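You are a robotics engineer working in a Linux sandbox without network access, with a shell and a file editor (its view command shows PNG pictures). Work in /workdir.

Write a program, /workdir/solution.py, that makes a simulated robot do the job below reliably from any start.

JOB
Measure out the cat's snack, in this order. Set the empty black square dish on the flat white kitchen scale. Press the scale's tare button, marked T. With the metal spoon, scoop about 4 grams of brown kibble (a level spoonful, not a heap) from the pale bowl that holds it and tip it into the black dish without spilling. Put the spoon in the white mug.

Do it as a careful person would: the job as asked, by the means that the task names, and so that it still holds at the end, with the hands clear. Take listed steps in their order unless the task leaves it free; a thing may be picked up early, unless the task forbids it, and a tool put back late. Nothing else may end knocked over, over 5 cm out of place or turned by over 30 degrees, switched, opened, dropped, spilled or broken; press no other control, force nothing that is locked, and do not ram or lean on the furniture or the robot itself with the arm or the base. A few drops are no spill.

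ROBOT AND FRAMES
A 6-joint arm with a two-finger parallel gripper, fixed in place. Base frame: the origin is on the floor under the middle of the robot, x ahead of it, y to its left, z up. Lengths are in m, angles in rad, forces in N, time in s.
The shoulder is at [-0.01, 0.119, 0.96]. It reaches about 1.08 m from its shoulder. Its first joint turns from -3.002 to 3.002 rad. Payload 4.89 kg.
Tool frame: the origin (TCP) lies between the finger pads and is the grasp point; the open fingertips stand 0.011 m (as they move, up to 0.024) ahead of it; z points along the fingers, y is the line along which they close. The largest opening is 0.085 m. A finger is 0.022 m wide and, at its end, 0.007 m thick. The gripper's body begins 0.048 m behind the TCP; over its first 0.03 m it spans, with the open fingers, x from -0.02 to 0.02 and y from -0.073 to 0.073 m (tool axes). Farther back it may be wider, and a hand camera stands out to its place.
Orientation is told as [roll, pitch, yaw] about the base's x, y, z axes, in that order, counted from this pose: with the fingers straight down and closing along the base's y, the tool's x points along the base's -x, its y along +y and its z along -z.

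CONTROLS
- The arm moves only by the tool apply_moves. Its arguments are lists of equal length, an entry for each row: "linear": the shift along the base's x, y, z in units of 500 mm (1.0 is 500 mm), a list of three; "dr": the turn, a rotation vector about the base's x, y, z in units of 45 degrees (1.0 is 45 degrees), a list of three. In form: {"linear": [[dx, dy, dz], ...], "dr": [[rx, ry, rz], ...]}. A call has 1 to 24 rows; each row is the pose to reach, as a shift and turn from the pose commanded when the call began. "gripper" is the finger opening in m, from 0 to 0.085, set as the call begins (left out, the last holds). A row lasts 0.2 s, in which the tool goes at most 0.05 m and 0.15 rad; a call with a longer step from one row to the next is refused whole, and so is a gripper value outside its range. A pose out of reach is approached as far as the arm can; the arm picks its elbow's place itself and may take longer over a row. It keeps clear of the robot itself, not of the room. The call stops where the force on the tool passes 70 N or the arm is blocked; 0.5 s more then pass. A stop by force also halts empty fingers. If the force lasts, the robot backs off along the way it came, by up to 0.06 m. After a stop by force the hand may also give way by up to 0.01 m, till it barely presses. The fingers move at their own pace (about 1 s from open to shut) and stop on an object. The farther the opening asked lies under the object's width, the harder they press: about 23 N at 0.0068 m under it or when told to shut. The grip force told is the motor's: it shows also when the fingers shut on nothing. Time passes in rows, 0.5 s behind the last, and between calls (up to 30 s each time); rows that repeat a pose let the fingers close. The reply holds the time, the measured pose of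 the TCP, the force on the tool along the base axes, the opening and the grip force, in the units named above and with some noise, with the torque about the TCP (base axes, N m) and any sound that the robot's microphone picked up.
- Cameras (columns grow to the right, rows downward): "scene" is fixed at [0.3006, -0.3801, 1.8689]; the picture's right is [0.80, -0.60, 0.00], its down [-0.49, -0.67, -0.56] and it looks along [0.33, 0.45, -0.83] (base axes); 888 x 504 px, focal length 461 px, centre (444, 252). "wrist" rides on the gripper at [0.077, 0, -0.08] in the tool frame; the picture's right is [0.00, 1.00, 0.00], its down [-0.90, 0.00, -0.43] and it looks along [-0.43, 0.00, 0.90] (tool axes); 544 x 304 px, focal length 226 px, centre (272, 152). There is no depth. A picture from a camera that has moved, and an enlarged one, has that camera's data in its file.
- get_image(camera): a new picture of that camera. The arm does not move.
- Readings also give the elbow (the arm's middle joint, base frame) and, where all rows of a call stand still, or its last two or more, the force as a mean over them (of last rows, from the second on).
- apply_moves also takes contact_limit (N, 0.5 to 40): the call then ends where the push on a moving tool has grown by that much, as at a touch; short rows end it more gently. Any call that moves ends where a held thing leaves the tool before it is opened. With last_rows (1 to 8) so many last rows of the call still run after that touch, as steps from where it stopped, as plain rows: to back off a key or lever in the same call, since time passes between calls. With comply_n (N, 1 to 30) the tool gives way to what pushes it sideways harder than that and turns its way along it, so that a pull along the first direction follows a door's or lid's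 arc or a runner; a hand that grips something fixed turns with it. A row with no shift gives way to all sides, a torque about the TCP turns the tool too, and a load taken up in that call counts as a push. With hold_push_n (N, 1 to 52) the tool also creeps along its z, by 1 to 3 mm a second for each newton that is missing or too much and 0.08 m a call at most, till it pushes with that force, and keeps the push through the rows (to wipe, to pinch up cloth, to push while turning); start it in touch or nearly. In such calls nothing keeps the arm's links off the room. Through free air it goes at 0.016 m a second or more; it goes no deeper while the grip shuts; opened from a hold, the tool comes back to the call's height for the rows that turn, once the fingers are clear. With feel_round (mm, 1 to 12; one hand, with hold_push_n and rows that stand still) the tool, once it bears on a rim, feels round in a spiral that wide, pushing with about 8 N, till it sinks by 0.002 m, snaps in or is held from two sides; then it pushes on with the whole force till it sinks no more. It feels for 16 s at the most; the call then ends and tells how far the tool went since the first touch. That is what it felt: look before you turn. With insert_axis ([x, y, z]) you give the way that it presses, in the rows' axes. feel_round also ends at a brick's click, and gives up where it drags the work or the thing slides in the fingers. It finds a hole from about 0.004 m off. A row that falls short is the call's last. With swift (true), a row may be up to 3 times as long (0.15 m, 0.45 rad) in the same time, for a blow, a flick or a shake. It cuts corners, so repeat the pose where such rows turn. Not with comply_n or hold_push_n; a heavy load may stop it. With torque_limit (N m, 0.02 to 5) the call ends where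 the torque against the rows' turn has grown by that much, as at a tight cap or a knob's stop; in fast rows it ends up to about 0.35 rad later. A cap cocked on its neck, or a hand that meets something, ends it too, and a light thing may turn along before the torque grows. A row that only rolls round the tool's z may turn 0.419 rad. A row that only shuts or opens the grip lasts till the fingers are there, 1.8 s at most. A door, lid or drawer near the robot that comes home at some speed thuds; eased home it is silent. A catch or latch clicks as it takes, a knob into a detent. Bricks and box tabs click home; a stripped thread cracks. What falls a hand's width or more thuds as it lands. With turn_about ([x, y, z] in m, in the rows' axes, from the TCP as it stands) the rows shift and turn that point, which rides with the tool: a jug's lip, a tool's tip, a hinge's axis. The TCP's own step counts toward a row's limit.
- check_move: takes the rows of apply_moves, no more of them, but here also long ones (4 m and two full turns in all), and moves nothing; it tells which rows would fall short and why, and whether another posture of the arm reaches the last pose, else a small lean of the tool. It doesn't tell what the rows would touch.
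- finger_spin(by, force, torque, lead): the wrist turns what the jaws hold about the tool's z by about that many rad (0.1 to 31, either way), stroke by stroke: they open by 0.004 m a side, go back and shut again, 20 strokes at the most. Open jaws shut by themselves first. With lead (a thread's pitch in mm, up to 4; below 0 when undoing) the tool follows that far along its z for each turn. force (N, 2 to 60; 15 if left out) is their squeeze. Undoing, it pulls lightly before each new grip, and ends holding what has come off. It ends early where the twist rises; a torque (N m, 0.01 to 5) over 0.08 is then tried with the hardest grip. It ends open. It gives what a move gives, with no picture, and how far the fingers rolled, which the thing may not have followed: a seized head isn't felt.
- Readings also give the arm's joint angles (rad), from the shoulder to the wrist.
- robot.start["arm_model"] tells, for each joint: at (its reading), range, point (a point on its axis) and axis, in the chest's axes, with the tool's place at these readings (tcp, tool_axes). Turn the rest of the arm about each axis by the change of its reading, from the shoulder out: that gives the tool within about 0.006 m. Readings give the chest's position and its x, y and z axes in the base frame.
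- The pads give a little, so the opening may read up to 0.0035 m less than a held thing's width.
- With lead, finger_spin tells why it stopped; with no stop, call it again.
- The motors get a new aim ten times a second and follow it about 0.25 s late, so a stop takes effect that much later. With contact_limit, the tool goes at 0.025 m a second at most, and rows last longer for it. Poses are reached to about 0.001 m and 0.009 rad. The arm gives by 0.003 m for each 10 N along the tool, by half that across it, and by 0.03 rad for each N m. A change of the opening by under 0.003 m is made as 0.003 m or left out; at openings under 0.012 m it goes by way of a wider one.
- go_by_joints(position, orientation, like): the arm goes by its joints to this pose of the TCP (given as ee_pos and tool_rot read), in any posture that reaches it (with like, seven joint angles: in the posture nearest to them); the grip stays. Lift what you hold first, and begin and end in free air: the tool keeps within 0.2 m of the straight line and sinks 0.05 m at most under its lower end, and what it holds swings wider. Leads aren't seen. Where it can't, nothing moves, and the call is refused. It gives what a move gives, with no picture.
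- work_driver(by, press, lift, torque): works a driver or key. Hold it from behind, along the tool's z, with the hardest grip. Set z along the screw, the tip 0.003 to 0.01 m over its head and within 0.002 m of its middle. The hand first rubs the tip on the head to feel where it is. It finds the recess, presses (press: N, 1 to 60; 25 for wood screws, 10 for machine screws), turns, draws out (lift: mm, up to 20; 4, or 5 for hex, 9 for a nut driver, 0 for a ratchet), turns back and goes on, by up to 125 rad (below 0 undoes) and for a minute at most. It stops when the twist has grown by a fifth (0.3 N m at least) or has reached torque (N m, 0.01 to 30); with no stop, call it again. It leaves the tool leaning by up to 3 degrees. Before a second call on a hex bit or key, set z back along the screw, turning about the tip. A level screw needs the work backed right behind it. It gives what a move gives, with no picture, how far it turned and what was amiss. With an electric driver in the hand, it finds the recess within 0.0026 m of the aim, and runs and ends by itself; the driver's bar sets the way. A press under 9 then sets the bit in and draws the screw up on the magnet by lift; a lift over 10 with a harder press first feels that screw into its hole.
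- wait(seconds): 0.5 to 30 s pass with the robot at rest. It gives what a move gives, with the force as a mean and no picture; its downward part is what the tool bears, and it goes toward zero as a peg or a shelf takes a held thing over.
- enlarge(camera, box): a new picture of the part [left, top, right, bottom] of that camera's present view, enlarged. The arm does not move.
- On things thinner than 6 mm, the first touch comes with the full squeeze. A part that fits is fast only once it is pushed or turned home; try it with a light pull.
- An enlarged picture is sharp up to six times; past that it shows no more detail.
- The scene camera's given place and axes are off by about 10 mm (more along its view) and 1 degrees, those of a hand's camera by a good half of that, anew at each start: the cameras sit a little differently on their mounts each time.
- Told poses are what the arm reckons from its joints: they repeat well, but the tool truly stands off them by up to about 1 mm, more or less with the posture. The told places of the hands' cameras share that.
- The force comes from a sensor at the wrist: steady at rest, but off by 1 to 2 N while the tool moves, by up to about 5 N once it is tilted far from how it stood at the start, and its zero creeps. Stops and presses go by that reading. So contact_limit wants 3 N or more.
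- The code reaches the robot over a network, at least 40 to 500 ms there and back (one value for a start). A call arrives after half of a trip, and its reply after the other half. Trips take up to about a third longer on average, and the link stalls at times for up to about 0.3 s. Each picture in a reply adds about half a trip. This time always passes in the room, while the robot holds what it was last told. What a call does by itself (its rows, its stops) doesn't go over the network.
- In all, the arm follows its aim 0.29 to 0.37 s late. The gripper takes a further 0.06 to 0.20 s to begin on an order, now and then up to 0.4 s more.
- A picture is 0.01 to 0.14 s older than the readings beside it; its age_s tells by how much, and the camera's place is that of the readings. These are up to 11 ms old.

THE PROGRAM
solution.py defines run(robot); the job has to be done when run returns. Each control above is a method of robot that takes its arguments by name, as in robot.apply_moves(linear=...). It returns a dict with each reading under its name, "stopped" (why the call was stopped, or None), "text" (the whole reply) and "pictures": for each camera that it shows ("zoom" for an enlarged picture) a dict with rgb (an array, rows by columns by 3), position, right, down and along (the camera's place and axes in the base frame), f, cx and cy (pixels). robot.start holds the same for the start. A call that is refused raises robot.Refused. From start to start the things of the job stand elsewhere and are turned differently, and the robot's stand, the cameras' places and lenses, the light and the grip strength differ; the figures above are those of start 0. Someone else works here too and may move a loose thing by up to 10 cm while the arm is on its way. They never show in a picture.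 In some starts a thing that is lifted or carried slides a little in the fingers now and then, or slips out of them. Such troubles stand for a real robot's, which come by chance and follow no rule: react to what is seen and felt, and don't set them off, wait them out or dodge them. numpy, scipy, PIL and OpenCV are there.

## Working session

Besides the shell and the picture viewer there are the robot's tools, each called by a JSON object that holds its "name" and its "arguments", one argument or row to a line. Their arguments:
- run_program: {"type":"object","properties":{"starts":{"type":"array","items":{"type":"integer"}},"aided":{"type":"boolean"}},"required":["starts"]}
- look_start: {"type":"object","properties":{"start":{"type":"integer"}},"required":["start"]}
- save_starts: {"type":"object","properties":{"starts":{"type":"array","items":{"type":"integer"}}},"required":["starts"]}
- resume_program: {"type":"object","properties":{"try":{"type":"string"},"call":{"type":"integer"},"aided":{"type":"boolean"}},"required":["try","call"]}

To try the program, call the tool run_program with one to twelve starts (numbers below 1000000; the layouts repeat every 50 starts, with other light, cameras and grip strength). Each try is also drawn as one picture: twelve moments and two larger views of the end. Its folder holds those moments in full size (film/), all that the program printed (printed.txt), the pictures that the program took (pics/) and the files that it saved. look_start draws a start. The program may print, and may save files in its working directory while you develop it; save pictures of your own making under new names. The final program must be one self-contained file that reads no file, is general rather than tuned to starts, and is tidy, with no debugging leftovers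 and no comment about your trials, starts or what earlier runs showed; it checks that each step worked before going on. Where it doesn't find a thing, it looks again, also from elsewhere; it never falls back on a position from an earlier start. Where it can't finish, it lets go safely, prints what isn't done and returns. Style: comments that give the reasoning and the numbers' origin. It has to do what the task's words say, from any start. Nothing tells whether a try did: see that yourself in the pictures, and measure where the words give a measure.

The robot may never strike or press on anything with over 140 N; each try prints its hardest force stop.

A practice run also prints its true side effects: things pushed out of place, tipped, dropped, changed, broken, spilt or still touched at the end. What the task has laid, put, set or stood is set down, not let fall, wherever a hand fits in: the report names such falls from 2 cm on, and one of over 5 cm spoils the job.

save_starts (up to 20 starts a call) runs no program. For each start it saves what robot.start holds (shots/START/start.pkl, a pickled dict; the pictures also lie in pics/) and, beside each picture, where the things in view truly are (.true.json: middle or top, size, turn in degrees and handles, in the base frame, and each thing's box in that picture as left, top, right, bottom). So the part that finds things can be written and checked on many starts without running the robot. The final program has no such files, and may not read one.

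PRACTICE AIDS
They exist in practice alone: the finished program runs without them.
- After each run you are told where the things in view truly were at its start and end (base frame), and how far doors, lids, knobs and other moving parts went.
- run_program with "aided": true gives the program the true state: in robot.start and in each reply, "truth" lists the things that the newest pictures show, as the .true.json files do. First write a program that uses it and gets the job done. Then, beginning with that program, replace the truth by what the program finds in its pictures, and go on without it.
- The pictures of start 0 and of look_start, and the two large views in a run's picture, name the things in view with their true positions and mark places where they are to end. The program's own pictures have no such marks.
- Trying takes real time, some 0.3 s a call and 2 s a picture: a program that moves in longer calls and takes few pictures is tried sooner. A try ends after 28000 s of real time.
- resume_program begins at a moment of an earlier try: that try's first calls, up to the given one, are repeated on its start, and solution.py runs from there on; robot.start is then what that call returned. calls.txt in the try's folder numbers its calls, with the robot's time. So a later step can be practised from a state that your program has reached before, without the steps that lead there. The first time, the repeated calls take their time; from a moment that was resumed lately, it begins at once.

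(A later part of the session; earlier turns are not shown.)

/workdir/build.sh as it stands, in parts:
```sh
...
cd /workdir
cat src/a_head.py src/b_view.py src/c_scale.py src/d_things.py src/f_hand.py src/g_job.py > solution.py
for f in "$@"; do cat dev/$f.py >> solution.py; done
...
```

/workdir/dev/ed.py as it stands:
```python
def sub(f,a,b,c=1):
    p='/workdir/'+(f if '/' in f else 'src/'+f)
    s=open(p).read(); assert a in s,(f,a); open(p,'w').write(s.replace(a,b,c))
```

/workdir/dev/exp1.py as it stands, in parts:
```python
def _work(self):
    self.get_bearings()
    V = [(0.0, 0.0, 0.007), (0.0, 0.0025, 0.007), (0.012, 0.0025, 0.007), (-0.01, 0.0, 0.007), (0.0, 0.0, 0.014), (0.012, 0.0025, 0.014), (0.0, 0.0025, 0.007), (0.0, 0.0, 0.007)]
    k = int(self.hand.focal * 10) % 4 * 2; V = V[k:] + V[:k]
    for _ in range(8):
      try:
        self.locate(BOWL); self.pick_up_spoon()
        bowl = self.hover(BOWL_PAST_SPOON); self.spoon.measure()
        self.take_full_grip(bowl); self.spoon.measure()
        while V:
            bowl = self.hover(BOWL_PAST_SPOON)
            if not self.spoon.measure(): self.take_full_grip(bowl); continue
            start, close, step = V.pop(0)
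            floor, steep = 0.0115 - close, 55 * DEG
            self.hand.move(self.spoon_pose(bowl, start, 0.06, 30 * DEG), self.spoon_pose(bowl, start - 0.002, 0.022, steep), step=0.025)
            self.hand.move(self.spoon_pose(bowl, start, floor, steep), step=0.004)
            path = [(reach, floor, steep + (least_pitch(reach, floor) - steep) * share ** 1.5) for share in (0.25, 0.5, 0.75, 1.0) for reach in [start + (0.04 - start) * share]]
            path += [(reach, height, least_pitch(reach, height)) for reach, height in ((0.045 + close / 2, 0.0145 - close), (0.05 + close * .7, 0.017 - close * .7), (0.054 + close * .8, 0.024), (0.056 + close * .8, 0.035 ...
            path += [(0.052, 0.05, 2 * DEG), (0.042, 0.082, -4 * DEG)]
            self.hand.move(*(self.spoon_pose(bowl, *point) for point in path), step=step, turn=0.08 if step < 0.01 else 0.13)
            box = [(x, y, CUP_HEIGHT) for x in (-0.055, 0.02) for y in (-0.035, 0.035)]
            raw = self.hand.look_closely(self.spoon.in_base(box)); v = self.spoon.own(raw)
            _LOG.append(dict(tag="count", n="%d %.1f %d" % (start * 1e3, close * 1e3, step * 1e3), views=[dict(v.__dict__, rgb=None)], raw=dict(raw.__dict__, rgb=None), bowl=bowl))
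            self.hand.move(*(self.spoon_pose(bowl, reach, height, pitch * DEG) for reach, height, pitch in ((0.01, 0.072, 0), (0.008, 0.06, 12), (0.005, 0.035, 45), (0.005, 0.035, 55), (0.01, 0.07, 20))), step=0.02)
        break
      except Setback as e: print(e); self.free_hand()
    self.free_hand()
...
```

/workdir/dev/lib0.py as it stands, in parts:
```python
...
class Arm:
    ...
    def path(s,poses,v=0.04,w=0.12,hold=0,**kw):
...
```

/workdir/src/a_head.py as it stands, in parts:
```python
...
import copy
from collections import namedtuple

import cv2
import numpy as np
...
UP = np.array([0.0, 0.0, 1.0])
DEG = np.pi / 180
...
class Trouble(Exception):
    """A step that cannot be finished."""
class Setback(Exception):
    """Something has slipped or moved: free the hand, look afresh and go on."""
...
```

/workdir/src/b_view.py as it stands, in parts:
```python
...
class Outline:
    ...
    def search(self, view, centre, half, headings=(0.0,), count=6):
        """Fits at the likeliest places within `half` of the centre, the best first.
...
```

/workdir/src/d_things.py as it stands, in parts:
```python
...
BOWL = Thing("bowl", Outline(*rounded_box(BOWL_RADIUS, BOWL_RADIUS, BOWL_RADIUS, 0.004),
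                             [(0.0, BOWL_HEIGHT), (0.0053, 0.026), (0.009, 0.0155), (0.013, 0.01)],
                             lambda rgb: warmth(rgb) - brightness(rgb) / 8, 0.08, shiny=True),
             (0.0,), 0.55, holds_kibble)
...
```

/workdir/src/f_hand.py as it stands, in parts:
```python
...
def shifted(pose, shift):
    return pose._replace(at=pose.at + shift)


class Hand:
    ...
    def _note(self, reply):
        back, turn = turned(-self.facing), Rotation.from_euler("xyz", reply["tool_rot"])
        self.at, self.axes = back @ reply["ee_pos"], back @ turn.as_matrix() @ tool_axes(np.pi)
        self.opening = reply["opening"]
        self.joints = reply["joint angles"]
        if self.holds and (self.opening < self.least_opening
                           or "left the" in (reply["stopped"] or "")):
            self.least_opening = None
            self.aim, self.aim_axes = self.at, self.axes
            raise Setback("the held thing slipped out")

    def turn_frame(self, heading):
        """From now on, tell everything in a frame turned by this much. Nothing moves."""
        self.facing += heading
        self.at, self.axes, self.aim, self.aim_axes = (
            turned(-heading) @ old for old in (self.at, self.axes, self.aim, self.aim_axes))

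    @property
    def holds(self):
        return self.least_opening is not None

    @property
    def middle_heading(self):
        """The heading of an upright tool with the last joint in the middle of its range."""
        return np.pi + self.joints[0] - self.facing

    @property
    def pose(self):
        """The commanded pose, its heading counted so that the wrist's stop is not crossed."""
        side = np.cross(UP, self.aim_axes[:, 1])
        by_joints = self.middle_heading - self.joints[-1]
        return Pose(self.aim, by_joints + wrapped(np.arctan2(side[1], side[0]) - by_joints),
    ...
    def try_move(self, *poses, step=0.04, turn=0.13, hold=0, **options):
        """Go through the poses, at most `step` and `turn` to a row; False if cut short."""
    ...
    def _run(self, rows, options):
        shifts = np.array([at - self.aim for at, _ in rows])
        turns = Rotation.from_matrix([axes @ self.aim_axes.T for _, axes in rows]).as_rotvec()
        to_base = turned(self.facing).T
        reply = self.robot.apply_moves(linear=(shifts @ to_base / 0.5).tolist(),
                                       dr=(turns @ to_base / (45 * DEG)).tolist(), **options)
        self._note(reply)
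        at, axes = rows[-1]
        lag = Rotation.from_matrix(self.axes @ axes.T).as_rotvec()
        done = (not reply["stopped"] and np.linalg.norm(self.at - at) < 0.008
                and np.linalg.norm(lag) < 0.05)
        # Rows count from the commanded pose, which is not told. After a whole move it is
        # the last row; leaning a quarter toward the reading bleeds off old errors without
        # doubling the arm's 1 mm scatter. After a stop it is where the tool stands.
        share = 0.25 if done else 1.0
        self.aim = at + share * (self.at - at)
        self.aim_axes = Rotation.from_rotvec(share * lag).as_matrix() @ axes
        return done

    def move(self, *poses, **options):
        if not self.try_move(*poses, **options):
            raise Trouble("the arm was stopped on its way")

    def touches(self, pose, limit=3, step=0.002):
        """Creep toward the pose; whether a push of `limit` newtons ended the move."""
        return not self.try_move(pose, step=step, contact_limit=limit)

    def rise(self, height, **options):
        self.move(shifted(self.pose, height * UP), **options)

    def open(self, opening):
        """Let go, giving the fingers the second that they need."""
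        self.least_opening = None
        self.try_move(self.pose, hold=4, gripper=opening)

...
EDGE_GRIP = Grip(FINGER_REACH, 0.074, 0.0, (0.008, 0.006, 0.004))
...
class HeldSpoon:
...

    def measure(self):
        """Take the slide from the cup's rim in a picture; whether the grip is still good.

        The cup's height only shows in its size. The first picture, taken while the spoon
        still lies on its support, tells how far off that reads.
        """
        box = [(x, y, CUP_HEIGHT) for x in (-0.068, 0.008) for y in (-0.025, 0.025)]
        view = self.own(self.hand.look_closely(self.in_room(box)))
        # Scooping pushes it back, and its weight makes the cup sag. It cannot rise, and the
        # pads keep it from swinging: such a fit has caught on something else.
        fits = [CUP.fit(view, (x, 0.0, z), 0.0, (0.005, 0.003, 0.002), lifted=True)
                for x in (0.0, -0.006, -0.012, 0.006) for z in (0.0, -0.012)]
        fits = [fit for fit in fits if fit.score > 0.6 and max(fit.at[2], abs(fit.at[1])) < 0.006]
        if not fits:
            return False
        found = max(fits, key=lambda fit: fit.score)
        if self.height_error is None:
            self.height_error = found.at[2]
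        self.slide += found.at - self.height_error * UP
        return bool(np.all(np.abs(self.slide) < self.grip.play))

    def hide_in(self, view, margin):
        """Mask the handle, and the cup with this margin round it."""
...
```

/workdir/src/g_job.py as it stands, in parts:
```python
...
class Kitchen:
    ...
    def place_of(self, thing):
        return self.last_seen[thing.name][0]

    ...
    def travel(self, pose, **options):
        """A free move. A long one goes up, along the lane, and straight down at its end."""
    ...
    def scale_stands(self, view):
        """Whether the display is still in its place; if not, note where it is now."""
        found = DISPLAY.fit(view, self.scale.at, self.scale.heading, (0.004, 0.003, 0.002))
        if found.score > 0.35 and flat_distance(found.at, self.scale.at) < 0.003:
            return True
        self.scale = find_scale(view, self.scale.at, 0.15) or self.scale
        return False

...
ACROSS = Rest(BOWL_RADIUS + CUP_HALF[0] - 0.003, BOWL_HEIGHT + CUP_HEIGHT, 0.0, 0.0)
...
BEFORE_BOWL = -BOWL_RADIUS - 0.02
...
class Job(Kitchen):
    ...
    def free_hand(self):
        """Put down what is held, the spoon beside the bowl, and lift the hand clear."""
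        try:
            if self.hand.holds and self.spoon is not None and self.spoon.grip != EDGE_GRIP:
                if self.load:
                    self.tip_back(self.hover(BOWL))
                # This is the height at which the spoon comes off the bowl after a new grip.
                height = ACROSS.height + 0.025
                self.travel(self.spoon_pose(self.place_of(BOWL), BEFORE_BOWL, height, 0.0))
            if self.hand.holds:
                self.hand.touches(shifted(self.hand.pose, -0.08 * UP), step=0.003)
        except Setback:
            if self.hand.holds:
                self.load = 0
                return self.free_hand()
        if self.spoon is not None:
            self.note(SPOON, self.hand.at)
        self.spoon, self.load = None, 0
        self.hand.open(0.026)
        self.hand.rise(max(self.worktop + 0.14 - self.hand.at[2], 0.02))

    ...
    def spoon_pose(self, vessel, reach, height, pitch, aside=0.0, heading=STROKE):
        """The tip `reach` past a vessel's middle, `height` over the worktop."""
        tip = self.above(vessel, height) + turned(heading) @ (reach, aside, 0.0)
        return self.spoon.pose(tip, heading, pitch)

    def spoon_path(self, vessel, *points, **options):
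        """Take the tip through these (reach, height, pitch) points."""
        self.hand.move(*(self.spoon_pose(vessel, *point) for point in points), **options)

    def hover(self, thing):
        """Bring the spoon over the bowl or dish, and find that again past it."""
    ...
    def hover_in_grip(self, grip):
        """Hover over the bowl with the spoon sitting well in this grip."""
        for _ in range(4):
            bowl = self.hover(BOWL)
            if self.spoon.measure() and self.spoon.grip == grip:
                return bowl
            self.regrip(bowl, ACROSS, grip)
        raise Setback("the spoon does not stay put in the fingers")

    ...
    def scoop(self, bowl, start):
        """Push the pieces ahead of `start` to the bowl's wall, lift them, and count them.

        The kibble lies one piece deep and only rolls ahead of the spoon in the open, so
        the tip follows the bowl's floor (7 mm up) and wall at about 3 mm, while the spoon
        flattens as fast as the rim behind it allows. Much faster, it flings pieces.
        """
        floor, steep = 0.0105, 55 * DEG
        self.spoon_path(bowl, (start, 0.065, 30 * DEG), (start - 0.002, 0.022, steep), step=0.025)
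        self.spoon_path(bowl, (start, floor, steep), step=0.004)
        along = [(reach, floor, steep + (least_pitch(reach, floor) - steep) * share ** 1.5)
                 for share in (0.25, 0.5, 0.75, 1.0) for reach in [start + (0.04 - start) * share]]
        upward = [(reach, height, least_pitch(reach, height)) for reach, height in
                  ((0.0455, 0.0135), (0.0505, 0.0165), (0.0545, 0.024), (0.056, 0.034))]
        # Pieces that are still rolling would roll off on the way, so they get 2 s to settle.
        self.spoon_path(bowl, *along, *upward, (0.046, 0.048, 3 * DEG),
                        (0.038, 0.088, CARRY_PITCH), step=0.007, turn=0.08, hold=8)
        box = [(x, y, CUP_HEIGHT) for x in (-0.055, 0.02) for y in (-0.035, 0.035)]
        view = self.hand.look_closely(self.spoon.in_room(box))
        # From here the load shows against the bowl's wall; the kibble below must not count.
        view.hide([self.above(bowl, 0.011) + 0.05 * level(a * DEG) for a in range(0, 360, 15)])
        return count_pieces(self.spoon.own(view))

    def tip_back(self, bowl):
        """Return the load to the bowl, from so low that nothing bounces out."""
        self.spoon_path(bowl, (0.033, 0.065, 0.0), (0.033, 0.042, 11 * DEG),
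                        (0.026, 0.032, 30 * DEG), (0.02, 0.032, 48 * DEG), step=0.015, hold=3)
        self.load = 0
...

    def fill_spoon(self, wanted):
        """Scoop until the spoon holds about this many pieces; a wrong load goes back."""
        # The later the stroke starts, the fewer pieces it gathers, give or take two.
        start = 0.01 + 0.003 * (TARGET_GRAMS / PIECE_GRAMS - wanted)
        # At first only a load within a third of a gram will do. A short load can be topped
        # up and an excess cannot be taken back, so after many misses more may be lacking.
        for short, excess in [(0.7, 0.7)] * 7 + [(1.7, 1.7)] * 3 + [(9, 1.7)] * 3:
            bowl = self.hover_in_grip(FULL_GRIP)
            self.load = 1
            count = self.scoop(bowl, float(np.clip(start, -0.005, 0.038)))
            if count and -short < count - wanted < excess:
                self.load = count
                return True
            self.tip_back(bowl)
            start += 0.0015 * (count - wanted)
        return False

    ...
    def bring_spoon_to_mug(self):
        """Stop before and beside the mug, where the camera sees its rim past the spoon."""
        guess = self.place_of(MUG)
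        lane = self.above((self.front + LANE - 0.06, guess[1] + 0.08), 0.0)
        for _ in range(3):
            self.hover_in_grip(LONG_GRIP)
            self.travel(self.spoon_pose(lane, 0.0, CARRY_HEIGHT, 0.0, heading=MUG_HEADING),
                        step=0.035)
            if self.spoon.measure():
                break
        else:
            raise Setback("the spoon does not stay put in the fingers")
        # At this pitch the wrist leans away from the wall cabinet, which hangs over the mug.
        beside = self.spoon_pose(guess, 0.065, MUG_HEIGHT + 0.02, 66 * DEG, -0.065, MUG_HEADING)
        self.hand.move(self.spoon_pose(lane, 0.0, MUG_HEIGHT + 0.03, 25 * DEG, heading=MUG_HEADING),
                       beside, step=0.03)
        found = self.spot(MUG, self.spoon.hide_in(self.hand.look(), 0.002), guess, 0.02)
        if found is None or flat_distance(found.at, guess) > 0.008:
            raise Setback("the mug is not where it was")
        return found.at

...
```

View /workdir/runs/040_start183/film.png

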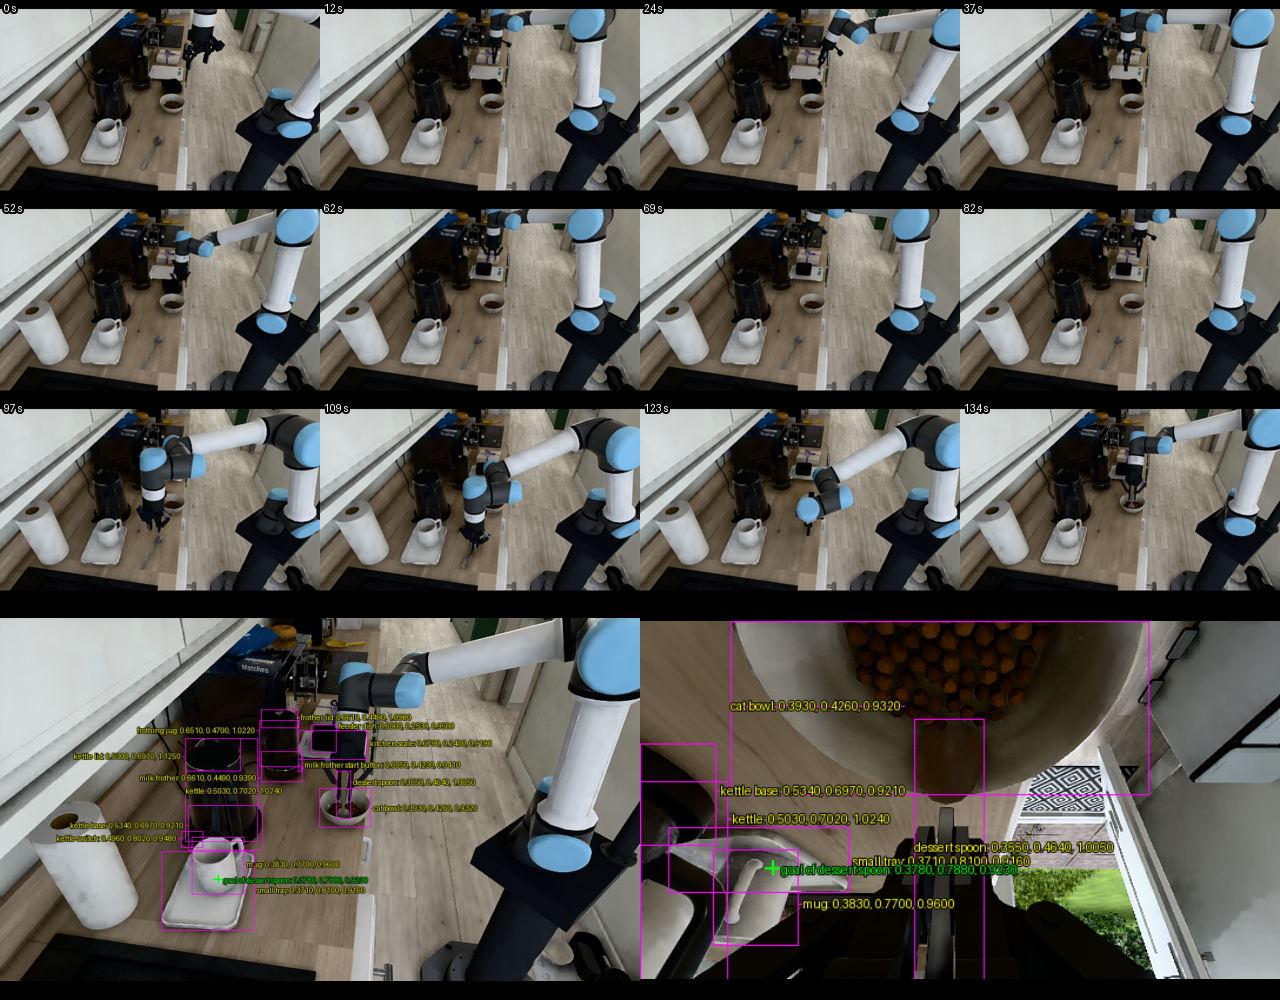

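```bash
cd /workdir && python - <<'E'
from PIL import Image
ims=[Image.open(f'runs/039_start183/pics/{n}.png').convert('RGB') for n in ('090_zoom','093_wrist','094_zoom','098_wrist')]
W=Image.new('RGB',(1088,608))
for i,im in enumerate(ims): W.paste(im.resize((544,304)),((i%2)*544,(i//2)*304))
W.save('view/a.png')
E
cat dev/slides.py | head -60
```

```text
import sys,re,numpy as np
for r in sys.argv[1:]:
    last=None; out=[]; n=0
    for l in open(r+'/trace.txt'):
        if 'shut_on 0.005' in l: last=None; n+=1
        m=re.search(r'slide \[(.*)\] open (\S+) (\w+)',l)
        if m:
            s=np.array(m.group(1).split(),float)
            if last is None:
                if np.abs(s).max()>2: out.append('g%d start(%.1f,%.1f)'%(n,s[0],s[1]))
            elif np.abs(s-last).max()>1.8: out.append('g%d(%.1f,%.1f)'%(n,(s-last)[0],(s-last)[2]))
            if m.group(3)=='False': out.append('F')
            last=s
        if 'left the' in l: out.append('OUT%d'%n)
    print(r[5:],' '.join(out))
```

View /workdir/view/a.png

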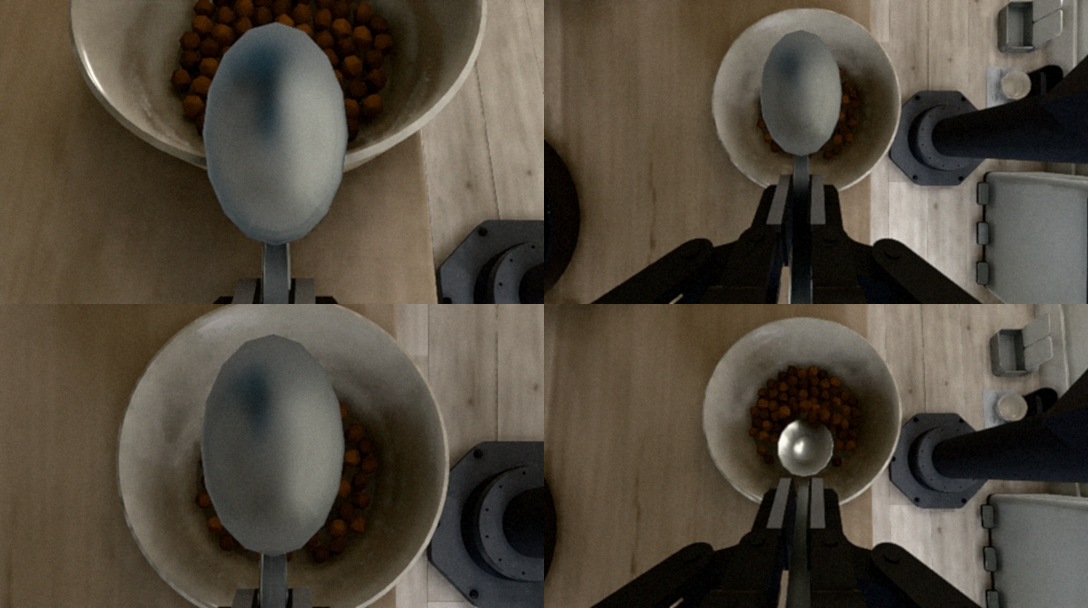

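```bash
cd /workdir && python - <<'E'
import glob,re,numpy as np
tot=0
for f in sorted(glob.glob('runs/0[23]*/trace.txt')):
    last=None; L=open(f).read().split('\n')
    for i,l in enumerate(L):
        if 'shut_on 0.005' in l: last=np.zeros(3); first=True
        m=re.search(r'slide \[(.*)\] open (\S+) (\w+)',l)
        if m:
            tot+=1
            s=np.array(m.group(1).split(),float)
            if m.group(3)=='False':
                print(f[5:-10], 'NOFIT' if last is not None and np.allclose(s,last) else 'slid', 'first' if first else '', l.strip()[:80], '|', L[i+1].strip()[:70])
            last=s; first=False
print(tot)
E
```

```text
020_start16 slid  169.7 seat err 0.6 slide [-10.9  -0.1  -1.7] open 0.0079 False | 174.9    stop: stopped in row 7: the force on the tool changed by as m
020_start2 slid  185.0 seat err 1.8 slide [-11.8  -0.4  -3.3] open 0.0079 False | 189.6    stop: stopped in row 7: the force on the tool changed by as m
020_start3 slid  116.2 seat err -0.3 slide [-11.5   0.2  -0.8] open 0.0079 False | 120.5    stop: stopped in row 6: the force on the tool changed by as m
021_start1 NOFIT  165.4 seat err 1.4 slide [-0.3  0.2 -0.3] open 0.0090 False | 172.6 read_display -> 4
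021_start2 NOFIT  148.3 seat err 1.3 slide [-0.1  0.   0.8] open 0.0083 False | 155.9 read_display -> 4
021_start3 NOFIT  167.8 seat err 0.6 slide [-5.3 -0.1 -1.2] open 0.0085 False | 175.3 read_display -> 4
021_start3 slid  200.5 seat err -0.6 slide [-3.7 -0.  -4.2] open 0.0108 False | 205.8 spot bowl 0.13 -> (0.5259 0.0298 0.9106 h0.0 s0.91)
021_start3 slid  211.5 seat err -0.6 slide [-7.4 -0.  -8.5] open 0.0104 False | 216.8 spot bowl 0.13 -> (0.5258 0.0300 0.9106 h0.0 s0.91)
021_start3 slid  216.8 seat err -0.6 slide [-7.5 -0.1 -6.3] open 0.0104 False | 220.9    stop: stopped in row 6: touchs [0.5259 0.0461 0.9735] [-0.5  
021_start3 slid  236.6 seat err -0.2 slide [-3.8 -0.1 -4.1] open 0.0108 False | 244.9    stop: stopped in row 10: touch [0.5828 0.2165 0.9364] [-0.2  
021_start7 slid  150.9 seat err 1.5 slide [-13.    1.1  26.1] open 0.0087 False | 158.2 read_display -> None
022_start3 slid  148.0 seat err 1.4 slide [-8.6  0.5 -2.5] open 0.0085 False | 152.6    stop: stopped in row 7: touchs [0.5255 0.0122 0.9678] [-0.2  
023_start16 NOFIT  248.4 seat err 2.4 slide [0.1 0.2 0. ] open 0.0112 False | 253.5    stop: stopped in row 7: touchs [0.6273 0.0653 0.9648] [ 0.2 -
024_start16 slid  164.5 seat err 1.6 slide [-8.9 -0.1 -2.6] open 0.0084 False | 169.8    stop: stopped in row 7: touchs [0.6283 0.0222 0.9669] [ 0.7 -
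024_start16 slid  226.2 seat err 1.9 slide [-10.7  -0.   -2.9] open 0.0079 False | 231.6    stop: stopped in row 7: touchs [0.6284 0.0202 0.9672] [ 0.6 -
024_start66 slid  148.6 seat err 0.3 slide [-5.   0.5 -4.9] open 0.0088 False | 153.1    stop: stopped in row 8: touchs [0.6291 0.0256 0.9789] [0.2 0.
024_start66 slid  193.3 seat err 5.5 slide [-9.8  0.2 -3.3] open 0.0084 False | 198.2    stop: stopped in row 9: touchs [0.6287 0.021  0.9635] [-0.1 -
024_start66 NOFIT first 203.7 seat err 0.0 slide [0. 0. 0.] open 0.0088 False | 205.4 regrip -> None
024_start66 NOFIT  207.6 seat err 0.0 slide [0. 0. 0.] open 0.0088 False | 212.3    stop: stopped in row 9: touchs [0.6299 0.0313 0.9605] [ 0.1 -
024_start66 NOFIT first 217.2 seat err 0.0 slide [0. 0. 0.] open 0.0088 False | 219.0 regrip -> None
024_start66 NOFIT  276.5 seat err 6.0 slide [-0.4  0.7  0. ] open 0.0112 False | 280.9    stop: stopped in row 9: touchs [0.6294 0.0661 0.9612] [ 0.1 -
024_start66 NOFIT first 285.9 seat err 0.0 slide [0. 0. 0.] open 0.0112 False | 287.7 regrip -> None
024_start66 NOFIT  289.6 seat err 0.0 slide [0. 0. 0.] open 0.0112 False | 294.1    stop: stopped in row 9: touchs [0.6291 0.0662 0.9611] [-0.3 -
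024_start66 NOFIT  302.8 seat err 5.7 slide [0.2 0.1 0. ] open 0.0112 False | 307.1    stop: stopped in row 8: touchs [0.6291 0.0672 0.9611] [ 0.5 -
024_start66 NOFIT first 311.7 seat err 0.0 slide [0. 0. 0.] open 0.0112 False | 313.4 regrip -> None
028_start4 NOFIT first 264.8 seat err 0.0 slide [0. 0. 0.] open 0.0132 False | 276.8    stop: stopped in row 21: touch [0.6189 0.3529 0.9368] [-0.3  
028_start4 NOFIT first 417.1 seat err 0.0 slide [0. 0. 0.] open 0.0132 False | 428.7    stop: stopped in row 21: touch [0.6189 0.3533 0.937 ] [-0.2  
028_start4 NOFIT first 523.7 seat err 0.0 slide [0. 0. 0.] open 0.0132 False | 535.7    stop: stopped in row 21: touch [0.6189 0.3536 0.9369] [-0.1  
030_start25 slid  342.3 seat err 0.4 slide [-12.9   0.2  -4.4] open 0.0080 False | 347.5    stop: stopped in row 10: touch [0.5642 0.1404 0.9711] [-1.  -
030_start26 slid  168.5 seat err 0.6 slide [-6.9  0.  -4.1] open 0.0083 False | 174.7    stop: stopped in row 11: touch [0.5547 0.1052 0.9679] [-0.2  
030_start26 slid  254.1 seat err 0.5 slide [-6.   0.  -4.3] open 0.0083 False | 260.2    stop: stopped in row 11: touch [0.5545 0.1056 0.9677] [0.  0.
030_start27 NOFIT first 141.9 seat err 0.0 slide [0. 0. 0.] open 0.0132 False | 153.1    stop: stopped in row 21: touch [0.5811 0.3295 0.9366] [-0.7  
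030_start27 slid  202.3 seat err -6.6 slide [-3.1 -0.2 -9.4] open 0.0088 False | 206.2    stop: stopped in row 10: touch [0.5802 0.0872 0.9861] [ 0.2  
030_start27 slid  321.1 seat err -6.3 slide [-9.4 -0.2 -0.1] open 0.0084 False | 325.3    stop: stopped in row 9: touchs [0.5807 0.0878 0.9682] [-1.3  
030_start27 slid  376.8 seat err -7.4 slide [-8.7 -0.2  1.6] open 0.0084 False | 380.7    stop: stopped in row 8: touchs [0.5806 0.0888 0.9688] [-0.6  
030_start27 slid  432.7 seat err -5.9 slide [-0.3 -0.3  4.1] open 0.0088 False | 436.4    stop: stopped in row 6: touchs [0.5808 0.0967 0.9679] [-0.6  
030_start27 slid  600.1 seat err -6.6 slide [-10.   -0.1   0.9] open 0.0084 False | 604.2    stop: stopped in row 9: touchs [0.5803 0.0866 0.9667] [-0.6  
030_start27 slid  642.0 seat err -6.0 slide [-8.7 -0.2  0.3] open 0.0084 False | 646.5    stop: stopped in row 10: touch [0.5807 0.0882 0.9661] [-0.5  
030_start27 slid  695.8 seat err -6.1 slide [ 0.2 -0.2  4.2] open 0.0088 False | 699.7    stop: stopped in row 8: touchs [0.5802 0.0954 0.9655] [-1.   
030_start27 slid  822.4 seat err -6.8 slide [-8.9 -0.2  1. ] open 0.0084 False | 826.3    stop: stopped in row 8: touchs [0.5801 0.0861 0.9689] [-0.7  
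030_start27 slid  917.8 seat err -6.9 slide [-8.3 -0.2 -0. ] open 0.0084 False | 921.6    stop: stopped in row 7: touchs [0.58   0.0868 0.9697] [-1.1  
030_start27 slid  1001.5 seat err -6.8 slide [-10.1  -0.2   0.8] open 0.0084 False | 1005.7    stop: stopped in row 9: touchs [0.5802 0.0846 0.9668] [-1.2 
030_start27 slid  1057.5 seat err -6.0 slide [-0.3 -0.2  4.4] open 0.0088 False | 1061.2    stop: stopped in row 7: touchs [0.5801 0.094  0.9672] [-1.  
030_start27 slid  1123.8 seat err -5.9 slide [-12.3  -0.2   1.1] open 0.0080 False | 1127.2    stop: stopped in row 5: touchs [0.5806 0.0814 0.9751] [-0.8 
031_start18 slid  134.8 seat err -0.1 slide [-15.3  -0.2  -0.5] open 0.0080 False | 138.6    stop: stopped in row 7: touchs [0.5753 0.1439 0.967 ] [-0.6 -
031_start18 slid  175.3 seat err 1.1 slide [-8.  -0.2 -3.2] open 0.0084 False | 179.5    stop: stopped in row 9: touchs [0.5749 0.1503 0.9677] [-0.6 -
031_start18 slid  227.4 seat err -0.1 slide [-5.8 -0.2 -2.8] open 0.0084 False | 231.2    stop: stopped in row 8: touchs [0.5756 0.1531 0.969 ] [-0.5 -
031_start21 slid  170.2 seat err 1.1 slide [-5.5 -0.1 -2.7] open 0.0085 False | 174.9    stop: stopped in row 9: touchs [0.5658 0.0794 0.9663] [ 0.  -
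031_start27 slid  137.1 seat err 0.7 slide [-10.5   0.2  -2. ] open 0.0084 False | 141.1    stop: stopped in row 8: touchs [0.5809 0.0872 0.968 ] [-0.6  
031_start27 slid  192.1 seat err 0.7 slide [-9.2  0.2 -2.9] open 0.0084 False | 196.1    stop: stopped in row 8: touchs [0.5813 0.0887 0.9683] [-0.8  
031_start3 slid  237.2 seat err 0.4 slide [-7.8 -0.2 -0.4] open 0.0085 False | 241.6    stop: stopped in row 7: touchs [0.526  0.0132 0.9683] [-0.9  
031_start3 slid  277.6 seat err 1.1 slide [-5.6 -0.2 -0.4] open 0.0085 False | 282.3    stop: stopped in row 9: touchs [0.5267 0.0154 0.9661] [-0.2  
032_start29 slid  221.4 seat err 0.1 slide [-8.4 -0.2 -2.6] open 0.0084 False | 226.5    stop: stopped in row 8: touchs [0.5939 0.1162 0.9691] [ 0.5  
032_start29 slid  281.3 seat err 1.0 slide [-12.9  -0.3  -3.7] open 0.0081 False | 286.6    stop: stopped in row 9: touchs [0.593  0.1118 0.9668] [ 0.8  
032_start52 slid  120.7 seat err 1.2 slide [  0.2  -0.6 -13.4] open 0.0088 False | 124.9    stop: stopped in row 9: touchs [0.6203 0.0125 0.9782] [1.1 0.
032_start52 slid  172.7 seat err 1.5 slide [-5.9  0.1 -1.9] open 0.0085 False | 176.8    stop: stopped in row 9: touchs [0.6192 0.0059 0.9668] [ 1.2  
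032_start64 slid  177.8 seat err 1.4 slide [-1.3  0.2 -6.1] open 0.0087 False | 182.9    stop: stopped in row 12: touch [0.6693 0.1113 0.9659] [0.  0.
032_start66 slid  169.8 seat err 1.0 slide [-10.3   0.2  -3.3] open 0.0080 False | 174.3    stop: stopped in row 9: touchs [0.6295 0.0217 0.9685] [ 0.1 -
032_start66 slid  208.2 seat err 1.6 slide [-6.1  0.2 -2.5] open 0.0084 False | 212.8    stop: stopped in row 10: touch [0.6292 0.0255 0.9666] [0.2 0.
032_start67 slid  170.3 seat err -0.7 slide [ -1.8   0.4 -13.6] open 0.0087 False | 174.1    stop: stopped in row 7: touchs [0.5691 0.197  0.9812] [-0.1  
032_start67 slid  224.9 seat err 1.1 slide [-5.7  0.2 -4.3] open 0.0084 False | 229.1    stop: stopped in row 10: touch [0.57   0.1944 0.9668] [-0.6  
032_start67 slid  279.0 seat err 1.8 slide [-8.7  0.2 -4.7] open 0.0084 False | 283.3    stop: stopped in row 10: touch [0.57   0.1906 0.9668] [-0.4  
032_start76 slid  154.1 seat err 0.2 slide [-11.6   0.   -3.5] open 0.0080 False | 158.0    stop: stopped in row 8: touchs [0.5535 0.1004 0.9705] [ 0.3  
035_start183 slid  126.3 seat err 1.6 slide [-1.4 -0.2 -5. ] open 0.0087 False | 131.2    stop: stopped in row 10: touch [0.3994 0.4188 0.9688] [ 0.8 -
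035_start183 slid  185.8 seat err 1.8 slide [-8.6 -0.3 -2.6] open 0.0084 False | 190.5    stop: stopped in row 9: touchs [0.4042 0.4131 0.9679] [ 0.3 -
035_start183 slid  230.4 seat err 1.5 slide [-11.9  -0.3  -2.9] open 0.0081 False | 235.0    stop: stopped in row 9: touchs [0.4063 0.4108 0.9683] [ 0.8 -
035_start183 slid  259.3 seat err 1.4 slide [-11.1  -0.2  -3.7] open 0.0081 False | 263.9    stop: stopped in row 8: touchs [0.4058 0.4115 0.9694] [ 0.3 -
035_start183 slid  289.1 seat err 1.7 slide [-7.6 -0.3 -3.3] open 0.0084 False | 293.9    stop: stopped in row 9: touchs [0.4031 0.414  0.9686] [ 1.4 -
035_start183 slid  328.5 seat err 2.0 slide [-7.8 -0.3 -2.7] open 0.0084 False | 333.0    stop: stopped in row 8: touchs [0.4035 0.4136 0.968 ] [ 0.5 -
035_start183 slid  368.7 seat err 1.1 slide [-13.2  -0.3  -2.9] open 0.0081 False | 373.3    stop: stopped in row 8: touchs [0.4066 0.4099 0.9693] [ 0.4 -
035_start183 slid  398.2 seat err 1.3 slide [-5.1 -0.3 -1.7] open 0.0084 False | 402.9    stop: stopped in row 9: touchs [0.4012 0.4158 0.967 ] [ 0.7 -
035_start183 slid  457.1 seat err 1.3 slide [-9.8 -0.3 -2.6] open 0.0081 False | 461.7    stop: stopped in row 8: touchs [0.4047 0.4122 0.9687] [ 0.3 -
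035_start183 slid  497.2 seat err 1.3 slide [-5.8 -0.3 -1.6] open 0.0084 False | 502.0    stop: stopped in row 9: touchs [0.4022 0.4152 0.9668] [ 0.7 -
039_start283 slid  200.4 seat err 1.2 slide [-13.6  -0.3  -5.7] open 0.0082 False | 204.3    stop: stopped in row 8: touchs [0.4085 0.4096 0.9718] [-0.6 -
039_start333 slid  246.4 seat err 1.5 slide [-10.6   0.   -3.4] open 0.0079 False | 251.1    stop: stopped in row 9: touchs [0.4056 0.4121 0.9687] [-1.1 -
039_start86 slid  185.5 seat err -0.2 slide [-0.2 -0.  -4.3] open 0.0087 False | 190.3    stop: stopped in row 11: touch [0.5379 0.011  0.9655] [ 0.7  
902
```

```bash
cd /workdir && python - <<'E'
import sys; sys.path.insert(0,'dev')
from ed import sub
sub('src/a_head.py','from collections import namedtuple\n','from collections import namedtuple\nfrom contextlib import suppress\n')
sub('src/f_hand.py','''        self.joints = reply["joint angles"]
        if self.holds and (self.opening < self.least_opening
                           or "left the" in (reply["stopped"] or "")):
''','''        self.joints, self.stopped = reply["joint angles"], reply.get("stopped") or ""
        if self.holds and (self.opening < self.least_opening or "left the" in self.stopped):
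''')
sub('src/f_hand.py','''        done = (not reply["stopped"] and np.linalg.norm(self.at - at) < 0.008
                and np.linalg.norm(lag) < 0.05)
''','''        done = (not self.stopped and np.linalg.norm(self.at - at) < 0.008
                and np.linalg.norm(lag) < 0.05)
''')
sub('src/f_hand.py','''        if not self.try_move(*poses, **options):
            raise Trouble("the arm was stopped on its way")
''','''        if self.try_move(*poses, **options):
            return
        # A held thing that has slid and props the hand up can be taken anew. A hard stop
        # means an obstacle, which must not be run into a second time.
        if self.holds and not self.stopped:
            raise Setback("the held thing met something")
        raise Trouble("the arm was stopped on its way")
''')
sub('src/f_hand.py','''    def measure(self):
        """Take the slide from the cup's rim in a picture; whether the grip is still good.
''','''    @property
    def firm(self):
        return bool(np.all(np.abs(self.slide) < self.grip.play))

    def measure(self):
        """Take the slide from the cup's rim in a picture; False if it is far from its place.
''')
sub('src/f_hand.py','''        return bool(np.all(np.abs(self.slide) < self.grip.play))

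    def hide_in''','''        return True

    def hide_in''')
sub('src/g_job.py','''        try:
            if self.hand.holds and self.spoon is not None and self.spoon.grip != EDGE_GRIP:
                if self.load:
                    self.tip_back(self.hover(BOWL))
                # This is the height at which the spoon comes off the bowl after a new grip.
                height = ACROSS.height + 0.025
                self.travel(self.spoon_pose(self.place_of(BOWL), BEFORE_BOWL, height, 0.0))
            if self.hand.holds:
                self.hand.touches(shifted(self.hand.pose, -0.08 * UP), step=0.003)
        except Setback:
            if self.hand.holds:
                self.load = 0
                return self.free_hand()
''','''        # A further setback in one of these steps still leaves the others to be done.
        with suppress(Setback):
            if self.hand.holds and self.load:
                self.tip_back(self.hover(BOWL))
        with suppress(Setback):
            if self.hand.holds and self.spoon is not None and self.spoon.grip != EDGE_GRIP:
                # This is the height at which the spoon comes off the bowl after a new grip.
                height = ACROSS.height + 0.025
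                self.travel(self.spoon_pose(self.place_of(BOWL), BEFORE_BOWL, height, 0.0))
        with suppress(Setback):
            if self.hand.holds:
                self.hand.touches(shifted(self.hand.pose, -0.08 * UP), step=0.003)
''')
sub('src/g_job.py','''            if self.spoon.measure() and self.spoon.grip == grip:
                return bowl
''','''            if not self.spoon.measure():
                break               # it has swung too far to be laid across the bowl
            if self.spoon.firm and self.spoon.grip == grip:
                return bowl
''')
sub('src/g_job.py','''            if self.spoon.measure():
                break
''','''            if self.spoon.measure() and self.spoon.firm:
                break
''')
sub('src/g_job.py','''        self.spoon_path(bowl, (start, 0.065, 30 * DEG), (start - 0.002, 0.022, steep), step=0.025)
''','''        # Tilting shifts the force reading by up to 5 N; more means a touch above the kibble.
        way_in = (self.spoon_pose(bowl, start, 0.065, 30 * DEG),
                  self.spoon_pose(bowl, start - 0.002, 0.022, steep))
        if not self.hand.try_move(*way_in, step=0.008, contact_limit=8):
            self.hand.rise(0.05, step=0.02)
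            raise Setback("the spoon has swung down in the fingers")
        self.load = 1               # some, until they are counted
''')
sub('src/g_job.py','''            self.load = 1
            count = self.scoop''','''            count = self.scoop''')
E
sed -i 's/ok = _meas0(self); _p(\(.*\), ok)$/ok = _meas0(self); _p(\1, ok and self.firm, "" if ok else "NOFIT")/' dev/trace.py; grep -n "_meas0(self)" dev/trace.py; ./build.sh trace; awk 'length>100' src/*.py
```

```text
24:    ok = _meas0(self); _p("seat err %.1f slide" % (1e3 * (self.height_error or 0)), (1e3 * self.slide).round(1), "open %.4f" % self.hand.opening, ok and self.firm, "" if ok else "NOFIT")
1600 solution.py
```

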